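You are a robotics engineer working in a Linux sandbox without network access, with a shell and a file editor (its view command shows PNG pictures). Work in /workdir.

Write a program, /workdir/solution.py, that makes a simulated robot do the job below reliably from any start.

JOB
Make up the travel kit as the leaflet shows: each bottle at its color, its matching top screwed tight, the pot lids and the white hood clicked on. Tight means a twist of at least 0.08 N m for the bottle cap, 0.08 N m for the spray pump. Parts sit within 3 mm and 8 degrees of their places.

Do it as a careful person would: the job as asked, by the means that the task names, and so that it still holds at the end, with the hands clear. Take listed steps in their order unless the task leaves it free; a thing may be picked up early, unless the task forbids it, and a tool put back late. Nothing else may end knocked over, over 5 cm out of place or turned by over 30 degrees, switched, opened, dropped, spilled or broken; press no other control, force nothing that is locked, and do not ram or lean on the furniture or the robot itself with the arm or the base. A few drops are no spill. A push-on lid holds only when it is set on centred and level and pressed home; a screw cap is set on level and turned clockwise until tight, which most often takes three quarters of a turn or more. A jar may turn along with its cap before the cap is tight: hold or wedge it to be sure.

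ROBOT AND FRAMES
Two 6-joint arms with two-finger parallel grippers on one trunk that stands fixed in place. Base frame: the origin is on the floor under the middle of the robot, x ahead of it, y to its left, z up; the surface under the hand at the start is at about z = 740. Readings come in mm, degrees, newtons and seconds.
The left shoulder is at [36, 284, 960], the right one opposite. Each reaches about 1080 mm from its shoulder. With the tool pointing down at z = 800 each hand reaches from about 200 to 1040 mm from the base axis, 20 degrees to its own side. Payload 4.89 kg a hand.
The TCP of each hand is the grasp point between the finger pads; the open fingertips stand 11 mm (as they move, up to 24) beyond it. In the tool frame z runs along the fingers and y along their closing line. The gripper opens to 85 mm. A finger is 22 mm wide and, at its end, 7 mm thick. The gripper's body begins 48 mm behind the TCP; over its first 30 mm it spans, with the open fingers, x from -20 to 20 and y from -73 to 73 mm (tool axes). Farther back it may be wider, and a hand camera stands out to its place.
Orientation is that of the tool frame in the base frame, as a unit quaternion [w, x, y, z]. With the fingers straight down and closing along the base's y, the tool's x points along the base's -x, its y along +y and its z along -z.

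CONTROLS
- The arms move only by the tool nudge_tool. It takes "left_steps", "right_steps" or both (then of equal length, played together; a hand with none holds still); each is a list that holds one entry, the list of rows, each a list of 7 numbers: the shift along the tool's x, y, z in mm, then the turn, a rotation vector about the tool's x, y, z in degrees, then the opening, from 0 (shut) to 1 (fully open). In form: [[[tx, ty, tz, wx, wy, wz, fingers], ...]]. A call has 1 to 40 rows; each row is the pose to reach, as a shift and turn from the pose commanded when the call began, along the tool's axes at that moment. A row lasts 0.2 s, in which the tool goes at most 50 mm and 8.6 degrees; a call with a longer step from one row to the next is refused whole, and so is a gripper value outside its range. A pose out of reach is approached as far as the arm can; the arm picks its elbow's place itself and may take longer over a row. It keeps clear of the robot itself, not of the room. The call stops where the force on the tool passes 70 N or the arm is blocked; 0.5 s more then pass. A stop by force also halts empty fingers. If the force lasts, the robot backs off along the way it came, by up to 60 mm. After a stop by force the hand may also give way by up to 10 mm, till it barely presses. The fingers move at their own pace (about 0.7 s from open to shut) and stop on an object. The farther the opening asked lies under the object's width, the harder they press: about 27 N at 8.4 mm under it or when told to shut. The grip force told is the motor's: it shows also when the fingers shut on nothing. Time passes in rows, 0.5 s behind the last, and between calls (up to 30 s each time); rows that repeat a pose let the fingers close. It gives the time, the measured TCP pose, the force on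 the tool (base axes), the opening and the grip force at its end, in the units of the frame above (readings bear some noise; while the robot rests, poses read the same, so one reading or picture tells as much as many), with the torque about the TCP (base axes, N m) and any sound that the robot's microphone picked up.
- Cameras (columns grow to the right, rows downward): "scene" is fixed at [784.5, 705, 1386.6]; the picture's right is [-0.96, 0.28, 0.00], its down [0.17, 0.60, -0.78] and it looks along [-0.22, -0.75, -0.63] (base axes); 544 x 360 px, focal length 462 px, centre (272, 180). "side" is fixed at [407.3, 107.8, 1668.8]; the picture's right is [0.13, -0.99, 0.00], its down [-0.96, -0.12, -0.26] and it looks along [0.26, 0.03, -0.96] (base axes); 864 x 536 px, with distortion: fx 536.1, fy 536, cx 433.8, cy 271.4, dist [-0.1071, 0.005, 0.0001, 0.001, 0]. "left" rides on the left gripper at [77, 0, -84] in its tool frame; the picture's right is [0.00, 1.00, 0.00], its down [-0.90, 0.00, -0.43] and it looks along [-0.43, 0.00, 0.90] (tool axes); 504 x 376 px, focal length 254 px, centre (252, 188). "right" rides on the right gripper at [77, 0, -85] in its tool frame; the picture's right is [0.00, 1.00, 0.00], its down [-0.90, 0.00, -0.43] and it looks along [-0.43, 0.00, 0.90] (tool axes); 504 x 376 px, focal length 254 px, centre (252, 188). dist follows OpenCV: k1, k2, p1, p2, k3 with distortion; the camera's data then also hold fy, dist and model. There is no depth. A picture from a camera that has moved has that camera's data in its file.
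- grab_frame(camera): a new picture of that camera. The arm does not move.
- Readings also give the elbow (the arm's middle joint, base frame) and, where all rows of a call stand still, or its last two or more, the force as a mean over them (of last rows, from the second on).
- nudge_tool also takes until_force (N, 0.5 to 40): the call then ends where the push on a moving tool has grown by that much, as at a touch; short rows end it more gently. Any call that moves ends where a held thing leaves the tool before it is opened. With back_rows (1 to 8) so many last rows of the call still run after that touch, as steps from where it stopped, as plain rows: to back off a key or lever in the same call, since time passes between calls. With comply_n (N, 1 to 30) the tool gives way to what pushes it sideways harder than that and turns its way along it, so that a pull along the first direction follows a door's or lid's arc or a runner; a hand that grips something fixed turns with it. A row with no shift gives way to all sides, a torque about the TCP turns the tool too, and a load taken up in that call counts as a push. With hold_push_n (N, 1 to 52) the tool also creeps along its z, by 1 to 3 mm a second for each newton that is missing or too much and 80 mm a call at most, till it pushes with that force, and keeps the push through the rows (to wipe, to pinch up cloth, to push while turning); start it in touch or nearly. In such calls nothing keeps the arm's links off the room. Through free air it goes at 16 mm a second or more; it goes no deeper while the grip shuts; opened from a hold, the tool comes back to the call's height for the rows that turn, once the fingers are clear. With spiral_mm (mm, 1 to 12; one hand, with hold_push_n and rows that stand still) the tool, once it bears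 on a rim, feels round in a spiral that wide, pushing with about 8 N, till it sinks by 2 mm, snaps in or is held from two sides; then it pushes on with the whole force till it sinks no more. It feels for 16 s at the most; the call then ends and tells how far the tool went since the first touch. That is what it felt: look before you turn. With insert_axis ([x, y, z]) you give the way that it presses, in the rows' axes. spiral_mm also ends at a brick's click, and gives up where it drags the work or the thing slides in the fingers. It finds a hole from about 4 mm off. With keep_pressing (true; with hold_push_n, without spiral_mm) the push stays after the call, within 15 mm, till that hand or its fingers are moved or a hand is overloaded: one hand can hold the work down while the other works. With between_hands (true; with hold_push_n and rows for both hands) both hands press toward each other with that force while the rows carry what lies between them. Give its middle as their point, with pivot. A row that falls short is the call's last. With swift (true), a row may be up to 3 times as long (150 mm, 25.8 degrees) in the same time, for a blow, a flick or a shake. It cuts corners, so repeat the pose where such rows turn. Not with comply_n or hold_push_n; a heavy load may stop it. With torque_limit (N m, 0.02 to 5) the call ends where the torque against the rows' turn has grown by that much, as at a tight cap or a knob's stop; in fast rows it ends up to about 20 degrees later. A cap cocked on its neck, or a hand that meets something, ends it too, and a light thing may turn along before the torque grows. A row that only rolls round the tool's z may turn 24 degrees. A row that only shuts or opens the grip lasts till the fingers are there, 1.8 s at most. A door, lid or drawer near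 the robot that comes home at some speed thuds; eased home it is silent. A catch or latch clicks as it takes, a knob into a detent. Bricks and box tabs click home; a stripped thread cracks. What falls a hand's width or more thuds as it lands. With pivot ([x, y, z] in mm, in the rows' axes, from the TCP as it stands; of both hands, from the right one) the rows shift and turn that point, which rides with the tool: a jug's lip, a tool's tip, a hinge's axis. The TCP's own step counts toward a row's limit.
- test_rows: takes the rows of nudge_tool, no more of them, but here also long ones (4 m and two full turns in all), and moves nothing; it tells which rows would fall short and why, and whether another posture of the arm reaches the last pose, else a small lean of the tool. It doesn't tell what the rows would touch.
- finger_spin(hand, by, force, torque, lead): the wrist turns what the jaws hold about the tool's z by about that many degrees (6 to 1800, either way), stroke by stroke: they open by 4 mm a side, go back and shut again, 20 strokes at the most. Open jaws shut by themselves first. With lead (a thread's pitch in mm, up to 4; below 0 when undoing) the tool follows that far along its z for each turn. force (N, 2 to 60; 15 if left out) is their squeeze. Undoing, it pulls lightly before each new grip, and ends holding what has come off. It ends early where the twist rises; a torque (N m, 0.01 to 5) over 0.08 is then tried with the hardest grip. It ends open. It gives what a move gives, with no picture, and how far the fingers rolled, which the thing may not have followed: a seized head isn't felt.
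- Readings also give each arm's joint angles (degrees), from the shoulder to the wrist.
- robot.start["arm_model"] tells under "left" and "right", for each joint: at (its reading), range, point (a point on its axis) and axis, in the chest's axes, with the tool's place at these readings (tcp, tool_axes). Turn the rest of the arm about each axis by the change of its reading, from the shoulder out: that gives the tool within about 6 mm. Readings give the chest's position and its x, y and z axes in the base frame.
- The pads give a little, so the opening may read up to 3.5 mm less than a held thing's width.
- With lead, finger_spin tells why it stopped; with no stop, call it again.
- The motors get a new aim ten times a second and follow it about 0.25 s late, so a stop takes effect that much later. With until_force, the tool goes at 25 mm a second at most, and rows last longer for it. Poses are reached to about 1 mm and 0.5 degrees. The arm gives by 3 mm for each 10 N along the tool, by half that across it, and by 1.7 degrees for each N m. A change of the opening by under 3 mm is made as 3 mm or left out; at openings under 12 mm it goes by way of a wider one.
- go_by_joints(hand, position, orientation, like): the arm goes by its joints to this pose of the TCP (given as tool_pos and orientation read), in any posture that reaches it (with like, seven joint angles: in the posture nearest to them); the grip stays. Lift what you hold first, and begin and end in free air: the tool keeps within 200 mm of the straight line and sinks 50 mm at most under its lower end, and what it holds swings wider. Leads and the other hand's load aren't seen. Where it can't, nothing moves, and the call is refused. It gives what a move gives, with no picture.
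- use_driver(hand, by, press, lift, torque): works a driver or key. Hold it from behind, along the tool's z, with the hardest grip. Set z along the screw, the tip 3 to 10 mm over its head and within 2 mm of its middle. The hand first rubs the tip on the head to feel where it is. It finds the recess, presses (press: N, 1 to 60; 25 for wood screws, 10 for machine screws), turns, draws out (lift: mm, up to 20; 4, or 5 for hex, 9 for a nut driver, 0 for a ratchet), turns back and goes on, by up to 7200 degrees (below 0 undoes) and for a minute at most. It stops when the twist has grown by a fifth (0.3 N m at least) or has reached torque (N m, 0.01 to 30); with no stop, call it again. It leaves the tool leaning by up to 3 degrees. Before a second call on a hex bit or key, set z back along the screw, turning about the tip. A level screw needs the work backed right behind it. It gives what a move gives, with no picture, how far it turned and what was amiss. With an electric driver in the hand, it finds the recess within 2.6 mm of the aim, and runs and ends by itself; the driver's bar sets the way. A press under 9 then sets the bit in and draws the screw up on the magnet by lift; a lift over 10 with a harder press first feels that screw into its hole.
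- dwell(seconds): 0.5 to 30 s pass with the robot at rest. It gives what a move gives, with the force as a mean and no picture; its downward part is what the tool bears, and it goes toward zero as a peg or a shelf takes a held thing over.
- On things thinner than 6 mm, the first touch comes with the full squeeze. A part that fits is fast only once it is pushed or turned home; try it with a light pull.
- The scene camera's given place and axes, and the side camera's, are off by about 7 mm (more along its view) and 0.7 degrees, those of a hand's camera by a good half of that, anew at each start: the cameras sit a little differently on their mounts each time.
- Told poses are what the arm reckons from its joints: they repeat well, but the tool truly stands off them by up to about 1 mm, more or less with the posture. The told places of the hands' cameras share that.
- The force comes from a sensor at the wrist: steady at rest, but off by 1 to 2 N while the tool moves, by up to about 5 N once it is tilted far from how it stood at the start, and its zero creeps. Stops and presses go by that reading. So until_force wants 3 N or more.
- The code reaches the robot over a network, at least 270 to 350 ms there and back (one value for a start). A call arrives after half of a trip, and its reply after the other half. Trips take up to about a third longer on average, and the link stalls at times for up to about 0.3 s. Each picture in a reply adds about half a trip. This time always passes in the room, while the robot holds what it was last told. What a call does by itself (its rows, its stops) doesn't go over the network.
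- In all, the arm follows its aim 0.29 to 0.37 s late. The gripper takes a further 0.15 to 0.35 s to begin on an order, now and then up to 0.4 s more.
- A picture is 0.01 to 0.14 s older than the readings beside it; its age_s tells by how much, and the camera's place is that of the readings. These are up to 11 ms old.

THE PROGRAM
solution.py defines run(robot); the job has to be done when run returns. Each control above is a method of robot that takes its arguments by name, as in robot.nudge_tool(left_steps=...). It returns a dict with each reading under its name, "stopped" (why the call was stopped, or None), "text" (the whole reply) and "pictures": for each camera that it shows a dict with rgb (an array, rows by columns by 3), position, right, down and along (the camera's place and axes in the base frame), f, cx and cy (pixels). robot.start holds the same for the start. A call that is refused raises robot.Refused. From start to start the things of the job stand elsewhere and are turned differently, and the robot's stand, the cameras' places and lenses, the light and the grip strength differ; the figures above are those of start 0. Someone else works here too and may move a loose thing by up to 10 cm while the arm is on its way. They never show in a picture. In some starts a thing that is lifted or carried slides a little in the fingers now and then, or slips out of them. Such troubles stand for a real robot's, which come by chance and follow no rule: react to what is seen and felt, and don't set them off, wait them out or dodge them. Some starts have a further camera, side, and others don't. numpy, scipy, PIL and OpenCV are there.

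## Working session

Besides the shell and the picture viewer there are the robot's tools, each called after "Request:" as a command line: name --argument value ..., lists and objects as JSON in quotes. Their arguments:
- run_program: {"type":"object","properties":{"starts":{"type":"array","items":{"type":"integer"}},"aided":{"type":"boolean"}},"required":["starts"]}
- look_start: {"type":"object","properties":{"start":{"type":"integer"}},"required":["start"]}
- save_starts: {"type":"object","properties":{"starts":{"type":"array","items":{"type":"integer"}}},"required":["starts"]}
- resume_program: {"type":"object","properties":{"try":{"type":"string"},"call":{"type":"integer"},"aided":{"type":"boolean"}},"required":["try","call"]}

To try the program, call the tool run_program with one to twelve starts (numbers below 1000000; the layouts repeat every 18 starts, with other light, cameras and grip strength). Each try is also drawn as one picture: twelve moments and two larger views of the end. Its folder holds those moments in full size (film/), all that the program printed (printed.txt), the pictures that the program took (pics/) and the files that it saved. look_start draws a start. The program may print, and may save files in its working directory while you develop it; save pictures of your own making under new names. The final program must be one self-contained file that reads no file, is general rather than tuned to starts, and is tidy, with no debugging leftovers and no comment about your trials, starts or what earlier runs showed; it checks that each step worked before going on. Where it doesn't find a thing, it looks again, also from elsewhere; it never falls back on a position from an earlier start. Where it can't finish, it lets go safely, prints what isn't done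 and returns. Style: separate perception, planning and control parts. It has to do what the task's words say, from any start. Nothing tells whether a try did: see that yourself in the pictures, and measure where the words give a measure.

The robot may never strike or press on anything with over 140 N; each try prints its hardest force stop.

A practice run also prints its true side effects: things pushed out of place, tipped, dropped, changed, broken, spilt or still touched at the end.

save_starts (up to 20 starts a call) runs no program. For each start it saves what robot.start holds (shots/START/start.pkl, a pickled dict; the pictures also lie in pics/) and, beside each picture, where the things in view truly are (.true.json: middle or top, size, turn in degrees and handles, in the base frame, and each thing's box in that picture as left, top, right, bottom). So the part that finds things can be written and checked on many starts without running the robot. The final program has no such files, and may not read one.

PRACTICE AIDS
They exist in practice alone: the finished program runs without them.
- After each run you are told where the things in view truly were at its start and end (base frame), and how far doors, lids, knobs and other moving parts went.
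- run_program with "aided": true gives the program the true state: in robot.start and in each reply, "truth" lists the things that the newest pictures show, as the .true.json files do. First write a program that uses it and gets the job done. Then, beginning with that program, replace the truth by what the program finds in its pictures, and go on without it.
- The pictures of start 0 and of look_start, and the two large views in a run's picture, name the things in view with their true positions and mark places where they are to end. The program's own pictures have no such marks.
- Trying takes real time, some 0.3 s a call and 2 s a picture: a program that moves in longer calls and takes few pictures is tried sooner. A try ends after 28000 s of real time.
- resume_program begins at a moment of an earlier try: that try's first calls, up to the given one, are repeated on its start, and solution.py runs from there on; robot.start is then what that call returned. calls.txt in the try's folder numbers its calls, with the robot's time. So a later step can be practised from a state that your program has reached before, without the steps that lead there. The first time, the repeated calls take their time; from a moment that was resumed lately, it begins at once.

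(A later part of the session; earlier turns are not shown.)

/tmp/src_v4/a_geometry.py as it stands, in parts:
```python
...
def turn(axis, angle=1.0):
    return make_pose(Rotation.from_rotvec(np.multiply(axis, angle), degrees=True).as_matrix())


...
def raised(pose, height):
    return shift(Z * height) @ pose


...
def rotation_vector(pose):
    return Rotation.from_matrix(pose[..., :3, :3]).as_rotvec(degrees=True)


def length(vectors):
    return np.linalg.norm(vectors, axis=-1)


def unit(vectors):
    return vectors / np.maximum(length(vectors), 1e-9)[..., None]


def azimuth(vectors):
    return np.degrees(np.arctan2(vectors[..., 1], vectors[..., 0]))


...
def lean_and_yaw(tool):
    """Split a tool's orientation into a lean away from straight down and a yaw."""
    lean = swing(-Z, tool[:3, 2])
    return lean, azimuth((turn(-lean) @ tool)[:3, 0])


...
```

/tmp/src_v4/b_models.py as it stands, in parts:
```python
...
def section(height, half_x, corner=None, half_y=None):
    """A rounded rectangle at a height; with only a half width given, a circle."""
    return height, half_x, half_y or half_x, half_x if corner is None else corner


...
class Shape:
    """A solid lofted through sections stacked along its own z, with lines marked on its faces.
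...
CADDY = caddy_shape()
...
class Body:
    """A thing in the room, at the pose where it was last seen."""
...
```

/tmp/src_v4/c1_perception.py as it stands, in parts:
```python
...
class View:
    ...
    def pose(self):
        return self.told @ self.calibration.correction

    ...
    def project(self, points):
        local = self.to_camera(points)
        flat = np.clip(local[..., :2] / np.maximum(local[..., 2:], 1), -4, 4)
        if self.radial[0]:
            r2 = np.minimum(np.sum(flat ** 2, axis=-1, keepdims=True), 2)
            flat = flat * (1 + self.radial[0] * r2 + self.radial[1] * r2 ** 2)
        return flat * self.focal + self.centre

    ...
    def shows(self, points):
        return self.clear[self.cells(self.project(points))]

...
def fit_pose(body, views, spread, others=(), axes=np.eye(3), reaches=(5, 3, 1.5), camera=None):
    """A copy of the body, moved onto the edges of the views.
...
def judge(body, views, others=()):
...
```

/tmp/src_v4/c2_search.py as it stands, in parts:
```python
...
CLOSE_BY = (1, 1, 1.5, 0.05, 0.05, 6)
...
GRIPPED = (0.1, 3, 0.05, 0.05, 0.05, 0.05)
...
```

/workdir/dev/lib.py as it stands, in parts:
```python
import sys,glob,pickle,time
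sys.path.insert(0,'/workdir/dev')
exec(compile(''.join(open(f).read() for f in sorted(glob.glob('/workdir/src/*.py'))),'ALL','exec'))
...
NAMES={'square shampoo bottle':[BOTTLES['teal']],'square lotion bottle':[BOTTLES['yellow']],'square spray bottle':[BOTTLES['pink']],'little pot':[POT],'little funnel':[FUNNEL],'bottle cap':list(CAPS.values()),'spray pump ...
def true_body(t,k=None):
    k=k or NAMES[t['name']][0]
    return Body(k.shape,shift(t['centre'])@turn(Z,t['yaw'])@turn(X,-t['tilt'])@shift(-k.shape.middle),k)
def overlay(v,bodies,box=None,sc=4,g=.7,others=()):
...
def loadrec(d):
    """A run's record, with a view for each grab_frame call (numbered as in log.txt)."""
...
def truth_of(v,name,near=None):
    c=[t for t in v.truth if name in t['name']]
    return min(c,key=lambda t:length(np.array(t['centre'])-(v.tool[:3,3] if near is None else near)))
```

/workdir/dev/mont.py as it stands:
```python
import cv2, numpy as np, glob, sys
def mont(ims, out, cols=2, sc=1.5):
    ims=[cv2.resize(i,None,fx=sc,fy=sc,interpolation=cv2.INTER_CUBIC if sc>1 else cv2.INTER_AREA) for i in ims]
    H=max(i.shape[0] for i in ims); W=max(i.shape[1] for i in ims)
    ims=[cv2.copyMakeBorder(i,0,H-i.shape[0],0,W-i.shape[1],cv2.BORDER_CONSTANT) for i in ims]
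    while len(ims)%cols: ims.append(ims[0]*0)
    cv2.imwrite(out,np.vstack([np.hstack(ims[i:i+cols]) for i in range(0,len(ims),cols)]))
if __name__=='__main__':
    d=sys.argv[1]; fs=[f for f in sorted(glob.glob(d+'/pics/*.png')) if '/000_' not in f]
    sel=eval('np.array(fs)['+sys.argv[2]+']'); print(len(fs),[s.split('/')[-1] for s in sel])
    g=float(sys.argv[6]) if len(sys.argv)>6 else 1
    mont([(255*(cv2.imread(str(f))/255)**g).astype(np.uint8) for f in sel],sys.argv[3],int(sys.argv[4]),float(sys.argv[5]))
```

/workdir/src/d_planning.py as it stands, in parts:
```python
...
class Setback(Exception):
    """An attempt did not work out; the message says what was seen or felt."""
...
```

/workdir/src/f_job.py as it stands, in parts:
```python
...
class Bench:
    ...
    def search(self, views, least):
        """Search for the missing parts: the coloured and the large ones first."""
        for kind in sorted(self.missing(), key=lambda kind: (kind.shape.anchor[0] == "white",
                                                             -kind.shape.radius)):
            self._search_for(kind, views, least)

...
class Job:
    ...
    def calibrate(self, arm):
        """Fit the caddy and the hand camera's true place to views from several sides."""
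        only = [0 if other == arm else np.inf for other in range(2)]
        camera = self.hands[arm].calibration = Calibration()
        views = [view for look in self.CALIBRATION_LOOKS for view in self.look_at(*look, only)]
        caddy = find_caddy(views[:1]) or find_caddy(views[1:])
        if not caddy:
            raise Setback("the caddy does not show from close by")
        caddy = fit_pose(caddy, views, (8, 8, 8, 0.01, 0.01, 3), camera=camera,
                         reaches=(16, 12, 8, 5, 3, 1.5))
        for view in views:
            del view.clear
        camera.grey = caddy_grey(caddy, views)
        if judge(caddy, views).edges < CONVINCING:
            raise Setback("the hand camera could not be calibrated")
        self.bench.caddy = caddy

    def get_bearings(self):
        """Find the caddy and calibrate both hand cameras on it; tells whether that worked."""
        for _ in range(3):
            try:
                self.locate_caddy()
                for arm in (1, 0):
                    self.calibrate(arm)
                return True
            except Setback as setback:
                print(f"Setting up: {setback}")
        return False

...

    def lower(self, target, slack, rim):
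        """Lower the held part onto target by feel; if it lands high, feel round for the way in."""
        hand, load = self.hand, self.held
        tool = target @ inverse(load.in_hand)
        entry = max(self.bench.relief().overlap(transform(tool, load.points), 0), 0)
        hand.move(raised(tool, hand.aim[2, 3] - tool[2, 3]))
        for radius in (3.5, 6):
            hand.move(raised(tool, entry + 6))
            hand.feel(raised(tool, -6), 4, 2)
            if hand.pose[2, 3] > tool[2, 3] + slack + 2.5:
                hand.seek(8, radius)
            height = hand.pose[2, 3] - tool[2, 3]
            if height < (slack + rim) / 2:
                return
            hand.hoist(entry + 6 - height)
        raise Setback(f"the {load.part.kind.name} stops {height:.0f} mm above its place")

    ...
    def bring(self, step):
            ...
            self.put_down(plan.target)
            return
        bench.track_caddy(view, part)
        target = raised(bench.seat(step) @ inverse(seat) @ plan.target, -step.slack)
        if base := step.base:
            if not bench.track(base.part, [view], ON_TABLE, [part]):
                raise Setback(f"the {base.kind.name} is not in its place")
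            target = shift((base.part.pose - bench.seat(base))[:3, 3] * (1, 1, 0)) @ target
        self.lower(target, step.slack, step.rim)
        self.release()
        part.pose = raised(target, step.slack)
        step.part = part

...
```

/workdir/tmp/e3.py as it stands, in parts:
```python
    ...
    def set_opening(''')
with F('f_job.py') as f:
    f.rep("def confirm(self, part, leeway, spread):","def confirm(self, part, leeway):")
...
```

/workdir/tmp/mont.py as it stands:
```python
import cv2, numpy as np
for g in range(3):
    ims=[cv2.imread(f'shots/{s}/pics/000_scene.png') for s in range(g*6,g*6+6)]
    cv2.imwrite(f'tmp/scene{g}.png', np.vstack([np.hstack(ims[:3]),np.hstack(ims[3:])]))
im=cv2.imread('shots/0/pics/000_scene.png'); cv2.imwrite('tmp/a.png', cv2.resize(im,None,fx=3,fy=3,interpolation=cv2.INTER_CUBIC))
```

```bash
cd /workdir; python3 - <<'E'
import re,glob,numpy as np
R={}
for f in sorted(glob.glob('runs/0[12]*_start*/log.txt')):
    z={}
    for l in open(f):
        m=re.search(r'cal (\d) e\S+ c\S+ s\S+ \[(.*?)\] \[(.*?)\]',l)
        if m: z[int(m.group(1))]=(np.array(m.group(2).split(),float),np.array(m.group(3).split(),float))
    if len(z)==2: R[f.split('_')[1].split('/')[0]]=z
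A=np.array([[z[1][0][2],z[0][0][2],*(z[1][0]-z[0][0])[:2]] for z in R.values()])
np.set_printoptions(suppress=True,precision=2,linewidth=200)
print(len(A)); print('mean',A.mean(0),'std',A.std(0)); print('diff z',np.sort(A[:,0]-A[:,1])); print('right',np.sort(A[:,0]-740)); print('left',np.sort(A[:,1]-740)); print('avg',np.sort(A[:,:2].mean(1)-740)); print('xy',np.sort(np.hypot(A[:,2],A[:,3])))
E
grep -n "def fingertip" -A12 src/b_models.py; ls runs/028_start102
```

```text
30
mean [740.24 739.62   0.09  -0.01] std [0.49 0.55 0.48 0.55]
diff z [-1.3 -0.2 -0.2 -0.1 -0.1  0.1  0.1  0.1  0.2  0.3  0.4  0.4  0.4  0.4  0.5  0.5  0.6  0.6  0.7  0.9  1.   1.1  1.2  1.2  1.3  1.3  1.6  1.7  2.   2. ]
right [-0.8 -0.4 -0.3 -0.2 -0.2 -0.2 -0.1 -0.1  0.   0.   0.   0.1  0.1  0.1  0.2  0.2  0.3  0.4  0.4  0.4  0.4  0.4  0.4  0.6  0.6  0.6  0.7  0.8  0.8  2. ]
left [-1.9 -1.2 -1.1 -1.1 -1.1 -1.  -0.9 -0.7 -0.6 -0.5 -0.4 -0.4 -0.4 -0.4 -0.4 -0.3 -0.3 -0.3 -0.1 -0.1 -0.1 -0.1  0.   0.   0.   0.1  0.3  0.5  0.5  0.5]
avg [-0.9  -0.7  -0.65 -0.45 -0.45 -0.4  -0.35 -0.25 -0.25 -0.2  -0.2  -0.2  -0.15 -0.15 -0.15 -0.1  -0.1  -0.05  0.05  0.1   0.15  0.15  0.2   0.2   0.2   0.25  0.3   0.4   0.55  1.  ]
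xy [0.   0.1  0.14 0.2  0.22 0.22 0.32 0.36 0.41 0.42 0.5  0.5  0.51 0.58 0.58 0.6  0.64 0.64 0.64 0.71 0.81 0.81 0.85 0.95 0.95 1.   1.1  1.28 1.3  1.57]
266:def fingertip(gap):
267-    """How far the fingertips stand beyond the TCP at an opening."""
268-    return np.sqrt(57.5 ** 2 - (gap / 2 - 5.5) ** 2) - 33
269-
270-
271-def finger_prisms(gap):
272-    """The convex pieces of the finger on the tool's +y side: (y, z) outline, half width in x."""
273-    y, z = gap / 2, fingertip(gap)
274-    crank = 56 + 0.2 * gap
275-    return [([(y, z), (y + 7.5, z), (y + 7.5, z - 38), (y, z - 38)], 11),
276-            ([(y + 7, z - 4), (y + 14, z - 9), (y + 15, z - 38), (y + 2, z - 50)], 11),
277-            ([(y + 2, z - 37), (y + 16, z - 34), (y + 34, z - 45), (y + 34, z - 56),
278-              (y + 2, z - 52)], 14),
cal.pkl
calls.txt
film
film.png
log.txt
pics
printed.txt
rec.pkl
solution.py
```

```bash
cd /workdir; python3 - <<'E'
import sys; sys.path.insert(0,'/workdir/dev'); from ed import F
with F('f_job.py') as f:
    f.rep('''        """Fit the caddy and the hand camera's true place to views from several sides."""
''','''        """Fit the caddy and the hand camera's true place to views from several sides.

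        Gives the caddy and those views.
        """
''')
    f.rep('''            raise Setback("the hand camera could not be calibrated")
        self.bench.caddy = caddy
''','''            raise Setback("the hand camera could not be calibrated")
        self.bench.caddy = caddy
        return caddy, views

    def calibrate_both(self):
        """Calibrate both hand cameras, so that they agree on the table's height."""
        results = [self.calibrate(arm) for arm in (1, 0)]
        height = np.mean([caddy.pose[2, 3] for caddy, _ in results])
        for caddy, views in results:
            caddy.pose = raised(caddy.pose, height - caddy.pose[2, 3])
            self.bench.caddy = fit_pose(caddy, views, (2, 2, 0.001, 0.001, 0.001, 1),
                                        camera=views[0].calibration)
''')
    f.rep('''                for arm in (1, 0):
                    self.calibrate(arm)
                return True
''','''                self.calibrate_both()
                return True
''')
    f.rep('''    def lower(self, target, slack, rim):
        """Lower the held part onto target by feel; if it lands high, feel round for the way in."""
        hand, load = self.hand, self.held
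''','''    def lower(self, step, target):
        """Lower the held part onto target by feel; if it lands high, feel round for the way in.

        A screw top that has caught would take its bottle along, so in doubt it is left on.
        """
        hand, load = self.hand, self.held
        highest = step.rim + 1 if step.fastening == "screw" else (step.slack + step.rim) / 2
''')
    f.rep("> tool[2, 3] + slack + 2.5:","> tool[2, 3] + step.slack + 2.5:")
    f.rep("if height < (slack + rim) / 2:","if height < highest:")
    f.rep("self.lower(target, step.slack, step.rim)","self.lower(step, target)")
E
cat dev/lib.py; sed -n '/^class Body/,/^class \|^def /p' src/b_models.py | head -40
```

```text
import sys,glob,pickle,time
sys.path.insert(0,'/workdir/dev')
exec(compile(''.join(open(f).read() for f in sorted(glob.glob('/workdir/src/*.py'))),'ALL','exec'))
from mont import mont
np.set_printoptions(suppress=True,precision=2,linewidth=200)
def load(n):
    d=pickle.load(open(glob.glob(f'/workdir/runs/01[01]_start{n}/data.pkl')[0],'rb'))
    mounts={'left':Calibration(),'right':Calibration()}; V=[]
    T={}
    for v in d['views']:
        w=View(v['picture'],mounts[v['side']],v['tool'],v['gap']); w.side=v['side']; w.tag=v['tag']; V.append(w)
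        for t in v['truth']: T[(t['name'],tuple(t['centre']))]=t
    return d['start'],V,mounts,list(T.values())
STARTS=[18,19,20,21,23,24,25,26,27,28,29]
def true_caddy(T):
    c=[t for t in T if t['name']=='kit caddy'][0]; return Body(CADDY,shift((*c['centre'][:2],740))@turn(Z,c['yaw']))
NAMES={'square shampoo bottle':[BOTTLES['teal']],'square lotion bottle':[BOTTLES['yellow']],'square spray bottle':[BOTTLES['pink']],'little pot':[POT],'little funnel':[FUNNEL],'bottle cap':list(CAPS.values()),'spray pump':[PUMP],'pump hood':[HOOD],'pot lid':[LID]}
def true_body(t,k=None):
    k=k or NAMES[t['name']][0]
    return Body(k.shape,shift(t['centre'])@turn(Z,t['yaw'])@turn(X,-t['tilt'])@shift(-k.shape.middle),k)
def overlay(v,bodies,box=None,sc=4,g=.7,others=()):
    im=cv2.resize((255*(np.clip(v.rgb[...,::-1],0,255)/255)**g).astype(np.uint8),None,fx=sc,fy=sc,interpolation=cv2.INTER_CUBIC)
    for b in bodies:
        t=Trace(b,v,[o for o in list(bodies)+list(others) if o is not b],1.5)
        for q,w in zip(t.pixels,t.weights): cv2.circle(im,tuple(((q+.5)*sc-.5).round().astype(int).tolist()),1,(0,255,0) if w>.5 else (0,0,255),-1)
    if box is not None:
        c=v.project(box[0]); r=int(box[1]*v.focal/length(box[0]-v.pose[:3,3])*sc)
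        im=cv2.getRectSubPix(im,(2*r,2*r),tuple(((c+.5)*sc).tolist())); im=cv2.resize(im,(box[2],box[2]),interpolation=cv2.INTER_AREA)
    return im
def loadcal(n):
    st,V,M,T=load(n); C=pickle.load(open('/workdir/tmp/cal.pkl','rb'))
    for h in M: M[h].correction=C[n,h][0]; M[h].grey=caddy_grey(Body(CADDY,C[n,h][1]),[v for v in V if v.side==h and v.tag=='cal'])
    return st,V,M,T,{h:Body(CADDY,C[n,h][1]) for h in M}
def loadrec(d):
    """A run's record, with a view for each grab_frame call (numbered as in log.txt)."""
    import re
    st,rec=pickle.load(open(f'/workdir/runs/{d}/rec.pkl','rb'))[:2]
    cal={'left':Calibration(),'right':Calibration()}
    try:
        c=pickle.load(open(f'/workdir/runs/{d}/cal.pkl','rb'))
        for h in cal: cal[h].correction,cal[h].grey=c[h]
        caddy=Body(CADDY,c['caddy'])
    except FileNotFoundError: caddy=None
    V={}
    for i,(k,kw,o) in enumerate(rec):
        if k=='grab_frame' and kw['camera'] in cal:
            h=kw['camera']; p=o if f'{h}_tool_pos' in o else next((r[2] for r in rec[i::-1] if f'{h}_tool_pos' in r[2]),st)
            w,x,y,z=p[f'{h}_orientation']; tool=make_pose(Rotation.from_quat([x,y,z,w]).as_matrix(),p[f'{h}_tool_pos'])
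            v=View(o['pictures'][h],cal[h],tool,p[f'{h}_finger_gap']); v.side=h; v.truth=o.get('truth'); V[i+1]=v
    if caddy is None:
        for h in cal:
            vs=[v for v in V.values() if v.side==h][:6]
            caddy=fit_pose(find_caddy(vs[:1]),vs,(8,8,8,.01,.01,3),camera=cal[h],reaches=(16,12,8,5,3,1.5))
            for v in vs: del v.clear
            cal[h].grey=caddy_grey(caddy,vs)
            for v in vs: v.colour_maps={}
    return st,rec,V,caddy
def truth_of(v,name,near=None):
    c=[t for t in v.truth if name in t['name']]
    return min(c,key=lambda t:length(np.array(t['centre'])-(v.tool[:3,3] if near is None else near)))
class Body:
    """A thing in the room, at the pose where it was last seen."""
    shape: Shape
    pose: np.ndarray
    kind: Kind = None

    @property
    def centre(self):
        return transform(self.pose, self.shape.middle)

    @property
    def tilt(self):
        return angle_between(self.pose[:3, 2], Z)

    @property
    def heights(self):
        heights = transform(self.pose, self.shape.corners)[:, 2]
        return heights.min(), heights.max()


# ======================================================================================
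# Models: the robot
# ======================================================================================

FULL_GAP = 85.0
CAMERA_ON_TOOL = make_pose(np.array([[0, -0.902, -0.431], [1, 0, 0], [0, -0.431, 0.902]]),
                           (77, 0, -84.5))


def fingertip(gap):
```

```bash
cd /workdir; export OMP_NUM_THREADS=1; cat > tmp/grip.py <<'E'
exec(open('/workdir/dev/lib.py').read())
from multiprocessing import Pool
def kind_of(t,v):
    ks=NAMES[t['name']]
    return max(ks,key=lambda k:judge(true_body(t,k),[v]).colour)
def one(d):
    st,rec,V,caddy=loadrec(d); keys=sorted(V); out=[]
    cals={h:[v for v in V.values() if v.side==h][0].calibration for h in ('left','right')}
    cv={h:[v for v in V.values() if v.side==h and 1][1:7] for h in cals}
    res={}
    for h in cals:
        res[h]=fit_pose(caddy,cv[h],(8,8,8,.01,.01,3),camera=cals[h],reaches=(5,3,1.5))
    old={h:cals[h].correction.copy() for h in cals}; zold=res['left'].pose[2,3]
    def pin(z):
        o={}
        for h in cals:
            cals[h].correction=old[h].copy(); c=Body(CADDY,raised(res[h].pose,z-res[h].pose[2,3]))
            fit_pose(c,cv[h],(2,2,.001,.001,.001,1),camera=cals[h]); o[h]=cals[h].correction.copy()
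        return o
    zm=np.mean([c.pose[2,3] for c in res.values()]); sets=[(old,zold),(pin(zm),zm),(pin(740),740)]
    for a,b in zip(keys,keys[1:]):
        va,vb=V[a],V[b]
        if not(va.side==vb.side and b-a<=3 and va.gap>vb.gap+4 and vb.gap>15 and length(va.tool[:3,3]-vb.tool[:3,3])<4 and vb.truth): continue
        c=[t for t in vb.truth if t['name'] in NAMES]
        t=min(c,key=lambda t:length(np.array(t['centre'])-vb.tool[:3,3]))
        if t['tilt']>3 or length(lean_and_yaw(vb.tool)[0])>5: continue
        ta=min([q for q in va.truth if q['name']==t['name']],key=lambda q:length(np.array(q['centre'])-t['centre']),default=None)
        if not ta: continue
        k=kind_of(t,va); row=[]; ax=turn(Z,azimuth(vb.tool[:3,1]))[:3,:3]; x=ax[:,1]
        for corr,z in sets:
            for h in cals: cals[h].correction=corr[h]
            A=true_body(ta,k); B=true_body(t,k); A0=A.centre; B0=B.centre
            A.pose=raised(A.pose,z-740); B.pose=raised(B.pose,z-740)
            sg=np.sign(x@vb.tool[:3,0])
            row+=[sg*(fit_pose(A,[va],CLOSE_BY).centre-A0)@x, sg*(fit_pose(B,[vb],GRIPPED,axes=ax).centre-B0)@x, sg*(fit_pose(B,[vb],(0.1,3,1.5,.05,.05,.05),axes=ax).centre-B0)@x]
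        out.append((d,t['name'],row+[(B0-A0)@x]))
    return out
ds=[p.split('/')[-1] for p in sorted(glob.glob('/workdir/runs/028_*'))+glob.glob('/workdir/runs/027_start104')]
with Pool(4) as p: R=sum(p.map(one,ds),[])
for key in (0,1):
    for d in sorted({r[key] for r in R}):
        A=np.array([r[2] for r in R if r[key]==d]); print('%-22s'%d,len(A),A.mean(0).round(1),'rms',np.sqrt((A**2).mean(0)).round(1))
A=np.array([r[2] for r in R]); print('all',A.mean(0),np.sqrt((A**2).mean(0)),np.abs(A).max(0))
E
nproc; time python3 tmp/grip.py
```

```text
1
027_start104           11 [-1.3 -1.6 -1.2 -1.4 -1.7 -1.3 -1.4 -1.7 -1.4 -0.1] rms [1.4 1.7 1.5 1.5 1.8 1.6 1.5 1.8 1.6 0.3]
028_start102           13 [-0.6 -2.  -0.6 -0.2 -0.4 -0.2 -0.4 -0.5 -0.4  0. ] rms [1.  2.  0.9 0.9 0.7 0.8 1.  0.8 0.8 0.6]
028_start112           11 [-1.1 -1.3 -1.2 -1.1 -1.3 -1.3 -1.1 -1.3 -1.2  0.1] rms [1.3 1.5 1.5 1.3 1.6 1.5 1.3 1.6 1.5 0.3]
028_start113           12 [-0.8 -0.7 -0.8 -0.9 -0.8 -0.9 -0.8 -0.8 -0.8 -0. ] rms [1.1 1.1 1.2 1.2 1.1 1.2 1.1 1.1 1.2 0.3]
028_start114           12 [ 0.1  0.   0.1  0.1  0.   0.1  0.1  0.   0.1 -0. ] rms [0.8 0.7 0.8 0.8 0.7 0.8 0.8 0.7 0.8 0.5]
028_start115           12 [-1.  -1.5 -1.2 -1.  -1.1 -1.1 -0.9 -1.  -1.  -0.1] rms [1.2 1.7 1.3 1.2 1.3 1.2 1.1 1.3 1.2 0.2]
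028_start116           11 [-0.5 -0.9 -0.6 -0.5 -0.8 -0.6 -0.5 -0.8 -0.6  0. ] rms [0.9 1.  0.9 0.8 1.  0.9 0.8 1.  0.9 0.3]
028_start117           11 [-1.  -1.1 -0.9 -1.  -1.1 -0.9 -1.  -1.  -0.8 -0. ] rms [1.3 1.2 1.1 1.3 1.2 1.1 1.2 1.2 1.1 0.3]
028_start118           11 [-0.7 -1.1 -0.7 -0.7 -0.9 -0.7 -0.7 -0.9 -0.6  0. ] rms [1.4 1.6 1.4 1.5 1.6 1.5 1.5 1.5 1.4 0.5]
bottle cap             18 [-0.5 -0.9 -0.9 -0.5 -0.7 -0.9 -0.5 -0.7 -0.9  0.1] rms [0.9 1.2 1.2 1.  1.  1.2 0.9 1.  1.2 0.3]
little funnel          9 [-0.2 -0.9 -0.2 -0.2 -0.8 -0.2 -0.2 -0.8 -0.2 -0.1] rms [0.3 1.  0.6 0.4 0.9 0.7 0.4 0.9 0.6 0.3]
little pot             18 [-0.7 -0.9 -0.6 -0.6 -0.7 -0.5 -0.5 -0.6 -0.5 -0.1] rms [1.  1.4 1.1 1.  1.2 1.1 0.9 1.2 1.1 0.3]
pot lid                18 [-0.3 -0.6 -0.3 -0.2 -0.3 -0.2 -0.2 -0.3 -0.2  0. ] rms [0.8 1.  0.8 0.7 0.9 0.8 0.8 0.9 0.8 0.5]
pump hood              10 [-0.3 -1.8 -0.3 -0.2 -1.3 -0.2 -0.2 -1.3 -0.2  0.2] rms [0.6 1.9 0.7 0.8 1.4 0.6 0.7 1.4 0.6 0.5]
spray pump             4 [ 0.  -0.4 -0.4 -0.  -0.4 -0.4  0.  -0.3 -0.4 -0.2] rms [0.2 0.8 0.5 0.2 0.8 0.5 0.2 0.8 0.5 0.3]
square lotion bottle   9 [-1.9 -1.7 -1.6 -1.9 -1.5 -1.6 -1.9 -1.5 -1.6 -0.1] rms [2.  1.8 1.7 2.  1.6 1.7 2.  1.6 1.7 0.4]
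square shampoo bottle  9 [-1.7 -1.7 -1.6 -1.7 -1.5 -1.6 -1.7 -1.5 -1.6  0.1] rms [1.8 1.9 1.8 1.8 1.7 1.8 1.8 1.7 1.8 0.5]
square spray bottle    9 [-1.8 -1.7 -1.6 -1.8 -1.5 -1.6 -1.8 -1.5 -1.6 -0.2] rms [1.8 1.9 1.7 1.8 1.6 1.7 1.8 1.6 1.7 0.5]
all [-0.77 -1.13 -0.78 -0.74 -0.89 -0.75 -0.71 -0.87 -0.74 -0.  ] [1.18 1.46 1.19 1.19 1.26 1.2  1.16 1.25 1.19 0.4 ] [2.9  2.99 2.78 2.88 3.03 2.85 2.86 3.03 2.79 1.  ]
real	0m11.543s
user	0m17.036s
sys	0m2.538s
```

```bash
cd /workdir; export OMP_NUM_THREADS=1; sed -n '/^def bottle_shape/,/^BOTTLES/p;/^BOTTLES/,+3p' src/b_models.py; sed -n '/^class Shape/,/^class Hold/p' src/b_models.py | head -120; cat > tmp/ov.py <<'E'
exec(open('/workdir/dev/lib.py').read())
ims=[]
for d,n in (('028_start113',None),('028_start117',None)):
    st,rec,V,caddy=loadrec(d); keys=sorted(V); c=0
    for a,b in zip(keys,keys[1:]):
        va,vb=V[a],V[b]
        if va.side==vb.side and b-a<=3 and va.gap>vb.gap+4 and 30<vb.gap<36 and length(va.tool[:3,3]-vb.tool[:3,3])<4:
            t=truth_of(va,'square'); 
            if length(np.array(t['centre'])-va.tool[:3,3])>40: continue
            k=NAMES[t['name']][0]; B=true_body(t,k); B.pose=raised(B.pose,caddy.pose[2,3]-740)
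            F=fit_pose(B,[va],CLOSE_BY); print(d,a,t['name'],(F.centre-B.centre)@va.tool[:3,:3],t['size'] if 'size' in t else t)
            if c<2: ims.append(overlay(va,[B],(B.centre+Z*8,48,520),5))
            c+=1
cv2.imwrite('tmp/ov.png',np.vstack([np.hstack(ims[:2]),np.hstack(ims[2:4])]))
E
python3 tmp/ov.py
```

```text
def bottle_shape(colour):
    labels = [mark(section(17, 10, 0.1, 11.2), turn(Z, yaw) @ shift(Z * 36.8) @ turn(Y, 90))
              for yaw in (0, 90, 180, 270)]
    return Shape([section(0, 16.8, 4.5), section(61.3, 16.8, 4.5), section(65, 12, 9),
                  section(65, 9.5), section(78, 9.5)],
                 colour, labels + [mark(section(78, 7.1))])


def top_shape(radius, height, mouth, colour, bevel=0.0):
    """A cap, lid or hood: a cylinder that is open below."""
    sections = [section(0, radius), section(height - bevel, radius)]
    sections += [section(height, radius - bevel)] if bevel else []
    return Shape(sections, colour, [mark(section(0, mouth), facing=-Z)])


def stand_shape(half_width, height):
    return Shape([section(0, half_width, 4), section(height, half_width, 4)], "white",
                 [mark(section(height, 4.6))])


# The caddy's frame lies on the table under its middle; y points to the leaflet behind it.
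CADDY_TOP = 28.0
BOTTLE_POCKETS = {"teal": (-54, 26, 6), "yellow": (0, 26, 6), "pink": (54, 26, 6)}
POT_POCKETS = ((-54, -30.5, 18), (54, -30.5, 18))
FUNNEL_HOLE = (0, -30.5, 13)
FENCE = Shape([section(0, 93, 1, 65), section(11, 93, 1, 65)], "white")


def caddy_shape():
    marks, patches = [], []
    for colour, (x, y, _) in BOTTLE_POCKETS.items():
        place = shift((x, y, CADDY_TOP))
        marks += [mark(section(0, half, 0.1), place) for half in (18.2, 22.3)]
        rim = along_outline(mark(section(0, 20.25, 0.1), place)[0], 8)[0]
        patches += [(point, Z, colour) for point in rim]
    for x, y, _ in POT_POCKETS:
        marks.append(mark(section(0, 20), shift((x, y, CADDY_TOP)), weight=0.6))
    marks.append(mark(section(0, 5), shift((*FUNNEL_HOLE[:2], CADDY_TOP)), weight=0.6))
    patches += [(np.array([x, y, CADDY_TOP]), Z, "dark")
                for x in range(-75, 76, 25) for y in (-48, -28, -8)]
    return Shape([section(0, 85, 8, 58), section(CADDY_TOP, 85, 8, 58)], "dark", marks,
                 [np.array(column) for column in zip(*patches)], sunk=FENCE.height + 4)


CADDY = caddy_shape()
PUMP_STAND = stand_shape(17.7, 56)
FUNNEL_STAND = stand_shape(15, 14)
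TRAY = Shape([section(0, 47, 11), section(26, 50, 11)], "red")
FIXTURES = (TRAY, PUMP_STAND, FUNNEL_STAND)


@dataclass(frozen=True)
class Hold:
    """A stretch of a part's axis, pinched across at its width there, or else by its two ends."""
    low: float
    high: float
    width: float
    by_ends: bool = False


def short_cylinder_holds(high, width, height=None):
    height = height or high
    return Hold(0, high, width), Hold(0, height, height, by_ends=True)


@dataclass(frozen=True, eq=False)
class Kind:
    """A kind of part: its shape, the tilts at which it rests, and its holds, the main one first."""
    name: str
    shape: Shape
    tilts: tuple
    holds: tuple
    stands_firm: bool = True

    @property
    def width(self):
        return self.holds[0].width


BOTTLES = {colour: Kind(f"{colour} bottle", bottle_shape(colour), (0, 90),
BOTTLES = {colour: Kind(f"{colour} bottle", bottle_shape(colour), (0, 90),
                        (Hold(0, 61, 34), Hold(68, 78, 20), Hold(0, 78, 78, by_ends=True)))
           for colour in BOTTLE_POCKETS}
CAPS = {colour: Kind(f"{colour} cap", top_shape(13.05, 16.6, 10.8, colour), (0, 90, 180),
class Shape:
    """A solid lofted through sections stacked along its own z, with lines marked on its faces.

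    colours names the colour of each band between two sections; patches, if given, are the points,
    normals and colours to look for instead. What is lower than sunk does not show.
    """

    SPACING = 2.5

    def __init__(self, sections, colours, marks=(), patches=None, sunk=0.0):
        self.sections = np.array(sections, float)
        self.height = self.sections[-1, 0]
        self.middle = Z * self.height / 2
        self.is_round = bool(np.all(self.sections[:, 1] == self.sections[:, 3]))
        self.colours = [colours] * (len(sections) - 1) if isinstance(colours, str) else colours
        self.rings = np.array([section_outline(*s) for s in self.sections])
        self.corners = self.rings.reshape(-1, 3)
        self.radius = length(self.corners - self.middle).max()
        self.marks, self.patches, self.sunk = marks, patches, sunk

    @cached_property
    def facet_normals(self):
        """Normals by band and facet, with the foot as the first band and the top as the last."""
        between = (QUARTERS + np.r_[QUARTERS[1:], 2 * np.pi]) / 2
        outward = np.c_[np.cos(between), np.sin(between)]
        extent = np.sum(self.rings[..., :2] * outward, axis=-1)
        rise = np.diff(self.sections[:, 0])[:, None, None]
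        bands = unit(np.concatenate([outward * rise, -np.diff(extent, axis=0)[..., None]], -1))
        level = np.tile(Z, (1, len(between), 1))
        return np.concatenate([-level, bands, level])

    @cached_property
    def edges(self):
        """Points that may show as an edge: place, direction, both faces' normals, weight.

        The weight holds where both faces are seen; on the outline every point counts in full.
        """
        normals, groups = self.facet_normals, []
        colours = [self.colours[0], *self.colours, self.colours[-1]]
        for i, ring in enumerate(self.rings):
            points, directions, side = along_outline(ring, self.SPACING)
            below, above = normals[i][side], normals[i + 1][side]
            weight = 0.4 * (angle_between(below, above) > 40) + 0.6 * (colours[i] != colours[i + 1])
            groups.append((points, directions, below, above, weight))
        for i, (low, high) in enumerate(zip(self.rings, self.rings[1:])):
            count = round((high[0, 2] - low[0, 2]) / self.SPACING)
            for part in (np.arange(count) + 0.5) / max(count, 1):
                groups.append((low + part * (high - low), unit(high - low), normals[i + 1],
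                               np.roll(normals[i + 1], 1, axis=0), np.zeros(len(low))))
        for outline, facing, weight in self.marks:
            points, directions, _ = along_outline(outline, self.SPACING)
            facing = np.tile(facing, (len(points), 1))
            groups.append((points, directions, facing, facing, np.full(len(points), weight)))
        columns = [np.concatenate(column) for column in zip(*groups)]
        return [column[columns[0][:, 2] >= self.sunk] for column in columns]

    def skin(self, spacing):
        """Points all over the surface, with their normals and colours."""
        rings = [self.rings[0] * (0, 0, 1), *self.rings, self.rings[-1] * (0, 0, 1)]
        colours = [self.colours[0], *self.colours, self.colours[-1]]
        groups = []
        for low, high, normals, colour in zip(rings, rings[1:], self.facet_normals, colours):
            count = max(1, round(length(high - low).max() / spacing))
            for part in (np.arange(count) + 0.5) / count:
                points, _, side = along_outline(low + part * (high - low), spacing)
                groups.append((points, normals[side], np.full(len(points), colour)))
        return [np.concatenate(column) for column in zip(*groups)]

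    @cached_property
    def dense_skin(self):
        return np.vstack([self.skin(1.0)[0], self.corners])

    @cached_property
    def coarse_skin(self):
        return self.skin(6.0)[0]

    @cached_property
    def paint(self):
        """The surface points whose colour tells this shape apart."""
        if self.patches is not None:
            return self.patches
        points, normals, colours = self.skin(self.radius / 7)
        keep = np.ones(len(points), bool)
        for outline, facing, _ in self.marks:
            if abs(facing[2]) < 0.5:
                keep &= ~np.all((points > outline.min(0) - 1) & (points < outline.max(0) + 1), 1)
        return points[keep], normals[keep], colours[keep]

    @cached_property
    def anchor(self):
        """The shape's most telling colour and the middle of what bears it."""
        points, _, names = self.paint
        name = min(set(names), key=lambda n: n == "white")
        return name, Z * points[names == name, 2].mean()

    def contains(self, points, margin=0.0):
        """Which points, given in the shape's own frame, lie deeper inside than margin."""
        heights = self.sections[:, 0] + 1e-6 * np.arange(len(self.sections))
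        half_x, half_y, corner = (np.interp(points[..., 2], heights, column)
                                  for column in self.sections[:, 1:].T)
        dx = np.abs(points[..., 0]) - half_x + corner
        dy = np.abs(points[..., 1]) - half_y + corner
        outside = (np.hypot(np.maximum(dx, 0), np.maximum(dy, 0))
                   + np.minimum(np.maximum(dx, dy), 0) - corner)
        return ((outside < -margin) & (points[..., 2] > margin)
                & (points[..., 2] < self.height - margin))


def bottle_shape(colour):
    labels = [mark(section(17, 10, 0.1, 11.2), turn(Z, yaw) @ shift(Z * 36.8) @ turn(Y, 90))
              for yaw in (0, 90, 180, 270)]
    return Shape([section(0, 16.8, 4.5), section(61.3, 16.8, 4.5), section(65, 12, 9),
                  section(65, 9.5), section(78, 9.5)],
                 colour, labels + [mark(section(78, 7.1))])


def top_shape(radius, height, mouth, colour, bevel=0.0):
    """A cap, lid or hood: a cylinder that is open below."""
    sections = [section(0, radius), section(height - bevel, radius)]
    sections += [section(height, radius - bevel)] if bevel else []
028_start113 47 square shampoo bottle [-1.83 -0.46  0.67] [34.0, 34.0, 78.0]
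028_start113 64 square lotion bottle [-2.27 -0.68  0.57] [34.0, 34.0, 78.0]
028_start113 82 square spray bottle [-1.83 -0.13  0.45] [34.0, 34.0, 78.0]
028_start117 47 square shampoo bottle [-1.31  0.27  0.44] [34.0, 34.0, 78.0]
028_start117 64 square lotion bottle [-2.85  0.38  0.42] [34.0, 34.0, 78.0]
028_start117 81 square spray bottle [-1.82  0.21  0.15] [34.0, 34.0, 78.0]
```

View /workdir/tmp/ov.png

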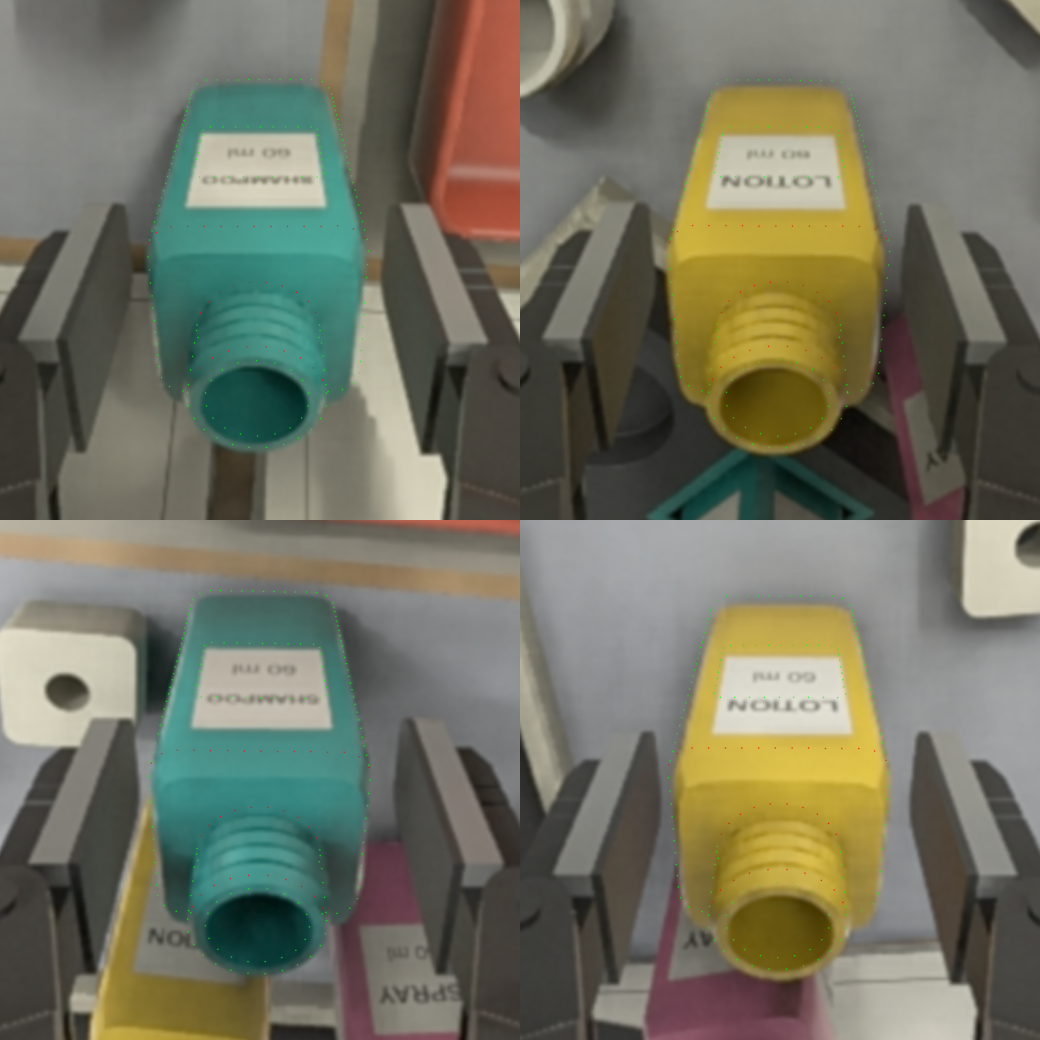

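```bash
cd /workdir; export OMP_NUM_THREADS=1; cat > tmp/bias.py <<'E'
exec(open('/workdir/dev/lib.py').read())
import collections
D=collections.defaultdict(list)
for p in sorted(glob.glob('/workdir/runs/028_start11*')):
    st,rec,V,caddy=loadrec(p.split('/')[-1])
    for n,v in V.items():
        if not v.truth: continue
        for t in v.truth:
            if t['name'] not in NAMES or t['tilt']>1 or t['name'] in('spray pump','little funnel'): continue
            dist=length(np.array(t['centre'])-v.pose[:3,3])
            if dist>300 or not v.shows(np.array([t['centre']],float))[0]: continue
            k=NAMES[t['name']][0]; B=true_body(t,k)
            if B.pose[2,3]>741.5: continue
            if np.random.rand()>0.5 and dist>200: continue
            px=v.project(B.centre)
            if abs(px[0]-252)>90: continue
            F=fit_pose(B,[v],(3,3,.01,.01,.01,1)); j=judge(F,[v])
            if j.edges<.6: continue
            d=(F.centre-B.centre); x=unit(v.tool[:3,0]*(1,1,0))
            D[t['name'].split()[-1],int(dist//40*40),int(px[1]//80*80)].append((d@x,length(lean_and_yaw(v.tool)[0])))
for k in sorted(D):
    A=np.array(D[k])
    if len(A)>2: print(k,len(A),'bias %.2f sd %.2f lean %.0f'%(A[:,0].mean(),A[:,0].std(),A[:,1].mean()))
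E
time python3 tmp/bias.py; python3 - <<'E'
import pickle
st,rec=pickle.load(open('/workdir/runs/028_start113/rec.pkl','rb'))
print([t for t in rec[46][2]['truth'] if 'shampoo' in t['name']])
E
```

```text
('bottle', 120, 160) 41 bias -1.54 sd 0.68 lean 0
('bottle', 160, 160) 19 bias -0.94 sd 0.52 lean 0
('bottle', 200, 80) 4 bias -0.25 sd 0.77 lean 6
('bottle', 240, 160) 11 bias -0.20 sd 0.63 lean 8
('bottle', 240, 240) 7 bias -0.19 sd 0.45 lean 10
('cap', 120, 160) 21 bias -0.78 sd 0.82 lean 0
('cap', 120, 240) 6 bias -0.93 sd 0.80 lean 0
('cap', 160, 160) 15 bias -0.58 sd 0.63 lean 0
('cap', 280, 0) 5 bias 1.26 sd 0.70 lean 20
('cap', 280, 80) 5 bias 0.58 sd 0.33 lean 12
('hood', 80, 80) 4 bias -1.36 sd 0.27 lean 0
('hood', 120, 160) 4 bias -0.99 sd 0.22 lean 0
('hood', 120, 240) 6 bias -1.27 sd 0.70 lean 0
('hood', 160, 80) 6 bias -0.07 sd 0.86 lean 0
('hood', 160, 160) 6 bias -0.50 sd 0.52 lean 0
('hood', 240, 80) 8 bias 0.47 sd 0.61 lean 6
('hood', 240, 240) 5 bias -0.19 sd 0.50 lean 12
('hood', 280, 160) 3 bias 0.01 sd 0.35 lean 12
('lid', 80, 0) 6 bias -0.66 sd 0.42 lean 0
('lid', 80, 80) 4 bias -0.57 sd 0.09 lean 0
('lid', 120, 160) 17 bias -0.26 sd 0.70 lean 0
('lid', 120, 240) 11 bias -0.34 sd 0.94 lean 0
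('lid', 160, 0) 7 bias 0.16 sd 0.42 lean 0
('lid', 160, 80) 4 bias -0.03 sd 0.54 lean 0
('lid', 160, 160) 14 bias -0.03 sd 0.64 lean 0
('lid', 160, 320) 3 bias -1.08 sd 0.74 lean 13
('lid', 240, 0) 5 bias 1.44 sd 0.53 lean 7
('lid', 240, 80) 4 bias 1.01 sd 0.51 lean 12
('lid', 280, 80) 8 bias 0.47 sd 0.44 lean 12
('pot', 120, 0) 6 bias -0.67 sd 0.67 lean 0
('pot', 120, 160) 25 bias -0.85 sd 0.92 lean 0
('pot', 160, 0) 9 bias -0.18 sd 0.34 lean 9
('pot', 160, 160) 14 bias -0.54 sd 0.69 lean 0
('pot', 240, 0) 4 bias 0.16 sd 0.48 lean 12
('pot', 280, 0) 3 bias 1.67 sd 0.25 lean 12
('pot', 280, 80) 3 bias 0.72 sd 0.15 lean 12
[{'name': 'square shampoo bottle', 'centre': [776.0, 138.0, 779.0], 'size': [34.0, 34.0, 78.0], 'yaw': -131.0, 'tilt': 0, 'foot_top_z': [740.0, 818.0]}]
real	0m9.901s
user	0m9.378s
sys	0m0.604s
```

```bash
cd /workdir; export OMP_NUM_THREADS=1; cat > tmp/cal2.py <<'E'
exec(open('/workdir/dev/lib.py').read())
R={}
for p in sorted(glob.glob('/workdir/runs/0[12]*_start*/cal.pkl')):
    c=pickle.load(open(p,'rb')); R[p.split('_start')[1].split('/')[0]]=c
for h in ('left','right'):
    A=np.array([np.r_[c[h][0][:3,3],rotation_vector(c[h][0])] for c in R.values()])
    print(h,len(A),'mean',A.mean(0),'sd',A.std(0))
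E
python3 tmp/cal2.py; python3 -c "
import json;print(json.load(open('/workdir/start0/pics/000_left.json')))"
```

```text
left 29 mean [-0.04  0.95 -0.37  0.38  0.03 -0.01] sd [2.18 2.44 5.32 0.23 0.28 0.3 ]
right 29 mean [-0.4   1.4   0.07  0.41 -0.02 -0.03] sd [2.74 2.76 5.3  0.22 0.17 0.22]
{'position': [446.0, 200.9, 1156.4], 'right': [-0.0001, 1.0, -0.0005], 'down': [0.9023, 0.0003, 0.4312], 'along': [0.4312, -0.0004, -0.9023], 'f': 254.2, 'cx': 252.0, 'cy': 188.0, 'age_s': 0.03}
```

```bash
cd /workdir; export OMP_NUM_THREADS=1; cat > tmp/cal3.py <<'E'
exec(open('/workdir/dev/lib.py').read())
import copy
S=[]
for p in sorted(glob.glob('/workdir/runs/028_start*')):
    st,rec,V,caddy=loadrec(p.split('/')[-1])
    for h in ('left','right'):
        vs=[v for v in V.values() if v.side==h][1:7]; S.append((caddy,vs,vs[0].calibration.correction.copy()))
    del rec,V
def variant(name,shape,dc=(0,0),fs=1,k1=0,sel=range(6)):
    A=[]
    for caddy,vs,corr in S:
        cam=vs[0].calibration; cam.correction=corr.copy(); ws=[copy.copy(vs[i]) for i in sel]
        for w in ws: w.centre=w.centre+dc; w.focal=w.focal*fs; w.radial=(k1,0)
        c=fit_pose(Body(shape,caddy.pose),ws,(8,8,8,.01,.01,3),camera=cam,reaches=(5,3,1.5,1.5))
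        A.append(np.r_[cam.correction[:3,3],rotation_vector(cam.correction),c.pose[2,3]-740,judge(c,ws).edges*10]); cam.correction=corr
    A=np.array(A); print('%-14s'%name,A.mean(0),'sd',A.std(0)[[3,4,6]])
variant('base',CADDY)
def sh(hx=85,hy=58,top=28,sunk=15,marks=CADDY.marks): return Shape([section(0,hx,8,hy),section(top,hx,8,hy)],'dark',marks,CADDY.patches,sunk)
variant('tiny outline',Shape([section(27.9,1),section(28,1)],'dark',CADDY.marks,CADDY.patches,0).__class__([section(0,85,8,58),section(28,85,8,58)],'dark',CADDY.marks,CADDY.patches,27.5))
for dx in (-.5,.5): variant('outline %+.1f'%dx,sh(85+dx,58+dx))
variant('top 27',sh(top=27))
variant('no marks',sh(marks=[]))
variant('rims only',sh(marks=CADDY.marks[:6]))
for k in (-.01,.01): variant('k1 %+.2f'%k,CADDY,k1=k)
for f in (.99,1.01): variant('f %.2f'%f,CADDY,fs=f)
variant('cy+.5',CADDY,dc=(.5,.5))
for sel in ([0,1,2,4],[1,2,3,4,5],[0,2,3,4,5],[2,3,4,5]): variant(str(sel),CADDY,sel=sel)
E
time python3 tmp/cal3.py
```

```text
base           [ 0.12  1.35 -1.57  0.44  0.06 -0.07  0.24  8.24] sd [0.28 0.2  0.54]
tiny outline   [ 0.12  1.32 -1.53  0.44  0.06 -0.07  0.22  8.26] sd [0.28 0.2  0.55]
outline -0.5   [ 0.11  0.67 -1.16  0.28  0.06 -0.07  0.13  8.3 ] sd [0.28 0.2  0.55]
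outline +0.5   [ 0.13  1.56 -1.72  0.5   0.06 -0.08  0.17  7.95] sd [0.26 0.2  0.61]
top 27         [ 0.1   1.22 -1.37  0.41  0.07 -0.07  0.36  8.23] sd [0.29 0.19 0.59]
no marks       [ 0.15  0.87 -1.6   0.28  0.05 -0.07 -0.22  7.19] sd [0.33 0.2  0.59]
rims only      [ 0.12  1.47 -1.54  0.47  0.06 -0.07  0.25  8.26] sd [0.3  0.19 0.56]
k1 -0.01       [ 0.07  0.74 -0.68  0.32  0.07 -0.07  0.23  8.13] sd [0.29 0.21 0.55]
k1 +0.01       [ 0.15  1.75 -2.42  0.52  0.05 -0.07  0.21  8.12] sd [0.29 0.19 0.56]
f 0.99         [ 0.11  1.61  0.75  0.53  0.06 -0.07  0.24  8.19] sd [0.28 0.2  0.59]
f 1.01         [ 0.13  1.13 -3.75  0.37  0.06 -0.07  0.14  8.25] sd [0.28 0.2  0.54]
cy+.5          [ 0.44  1.53 -1.62  0.38  0.09 -0.07  0.23  8.22] sd [0.29 0.2  0.56]
[0, 1, 2, 4]   [ 0.12  1.18 -1.69  0.4   0.04  0.06  0.21  8.23] sd [0.27 0.37 0.55]
[1, 2, 3, 4, 5] [ 0.13  0.9  -1.58  0.33  0.06 -0.07  0.29  8.25] sd [0.28 0.2  0.58]
[0, 2, 3, 4, 5] [ 0.08  1.79 -1.31  0.56  0.07 -0.07  0.06  8.23] sd [0.31 0.19 1.52]
[2, 3, 4, 5]   [ 0.07  1.09 -1.68  0.37  0.07 -0.06  0.44  8.22] sd [0.28 0.19 1.72]
real	0m47.702s
user	0m46.693s
sys	0m1.136s
```

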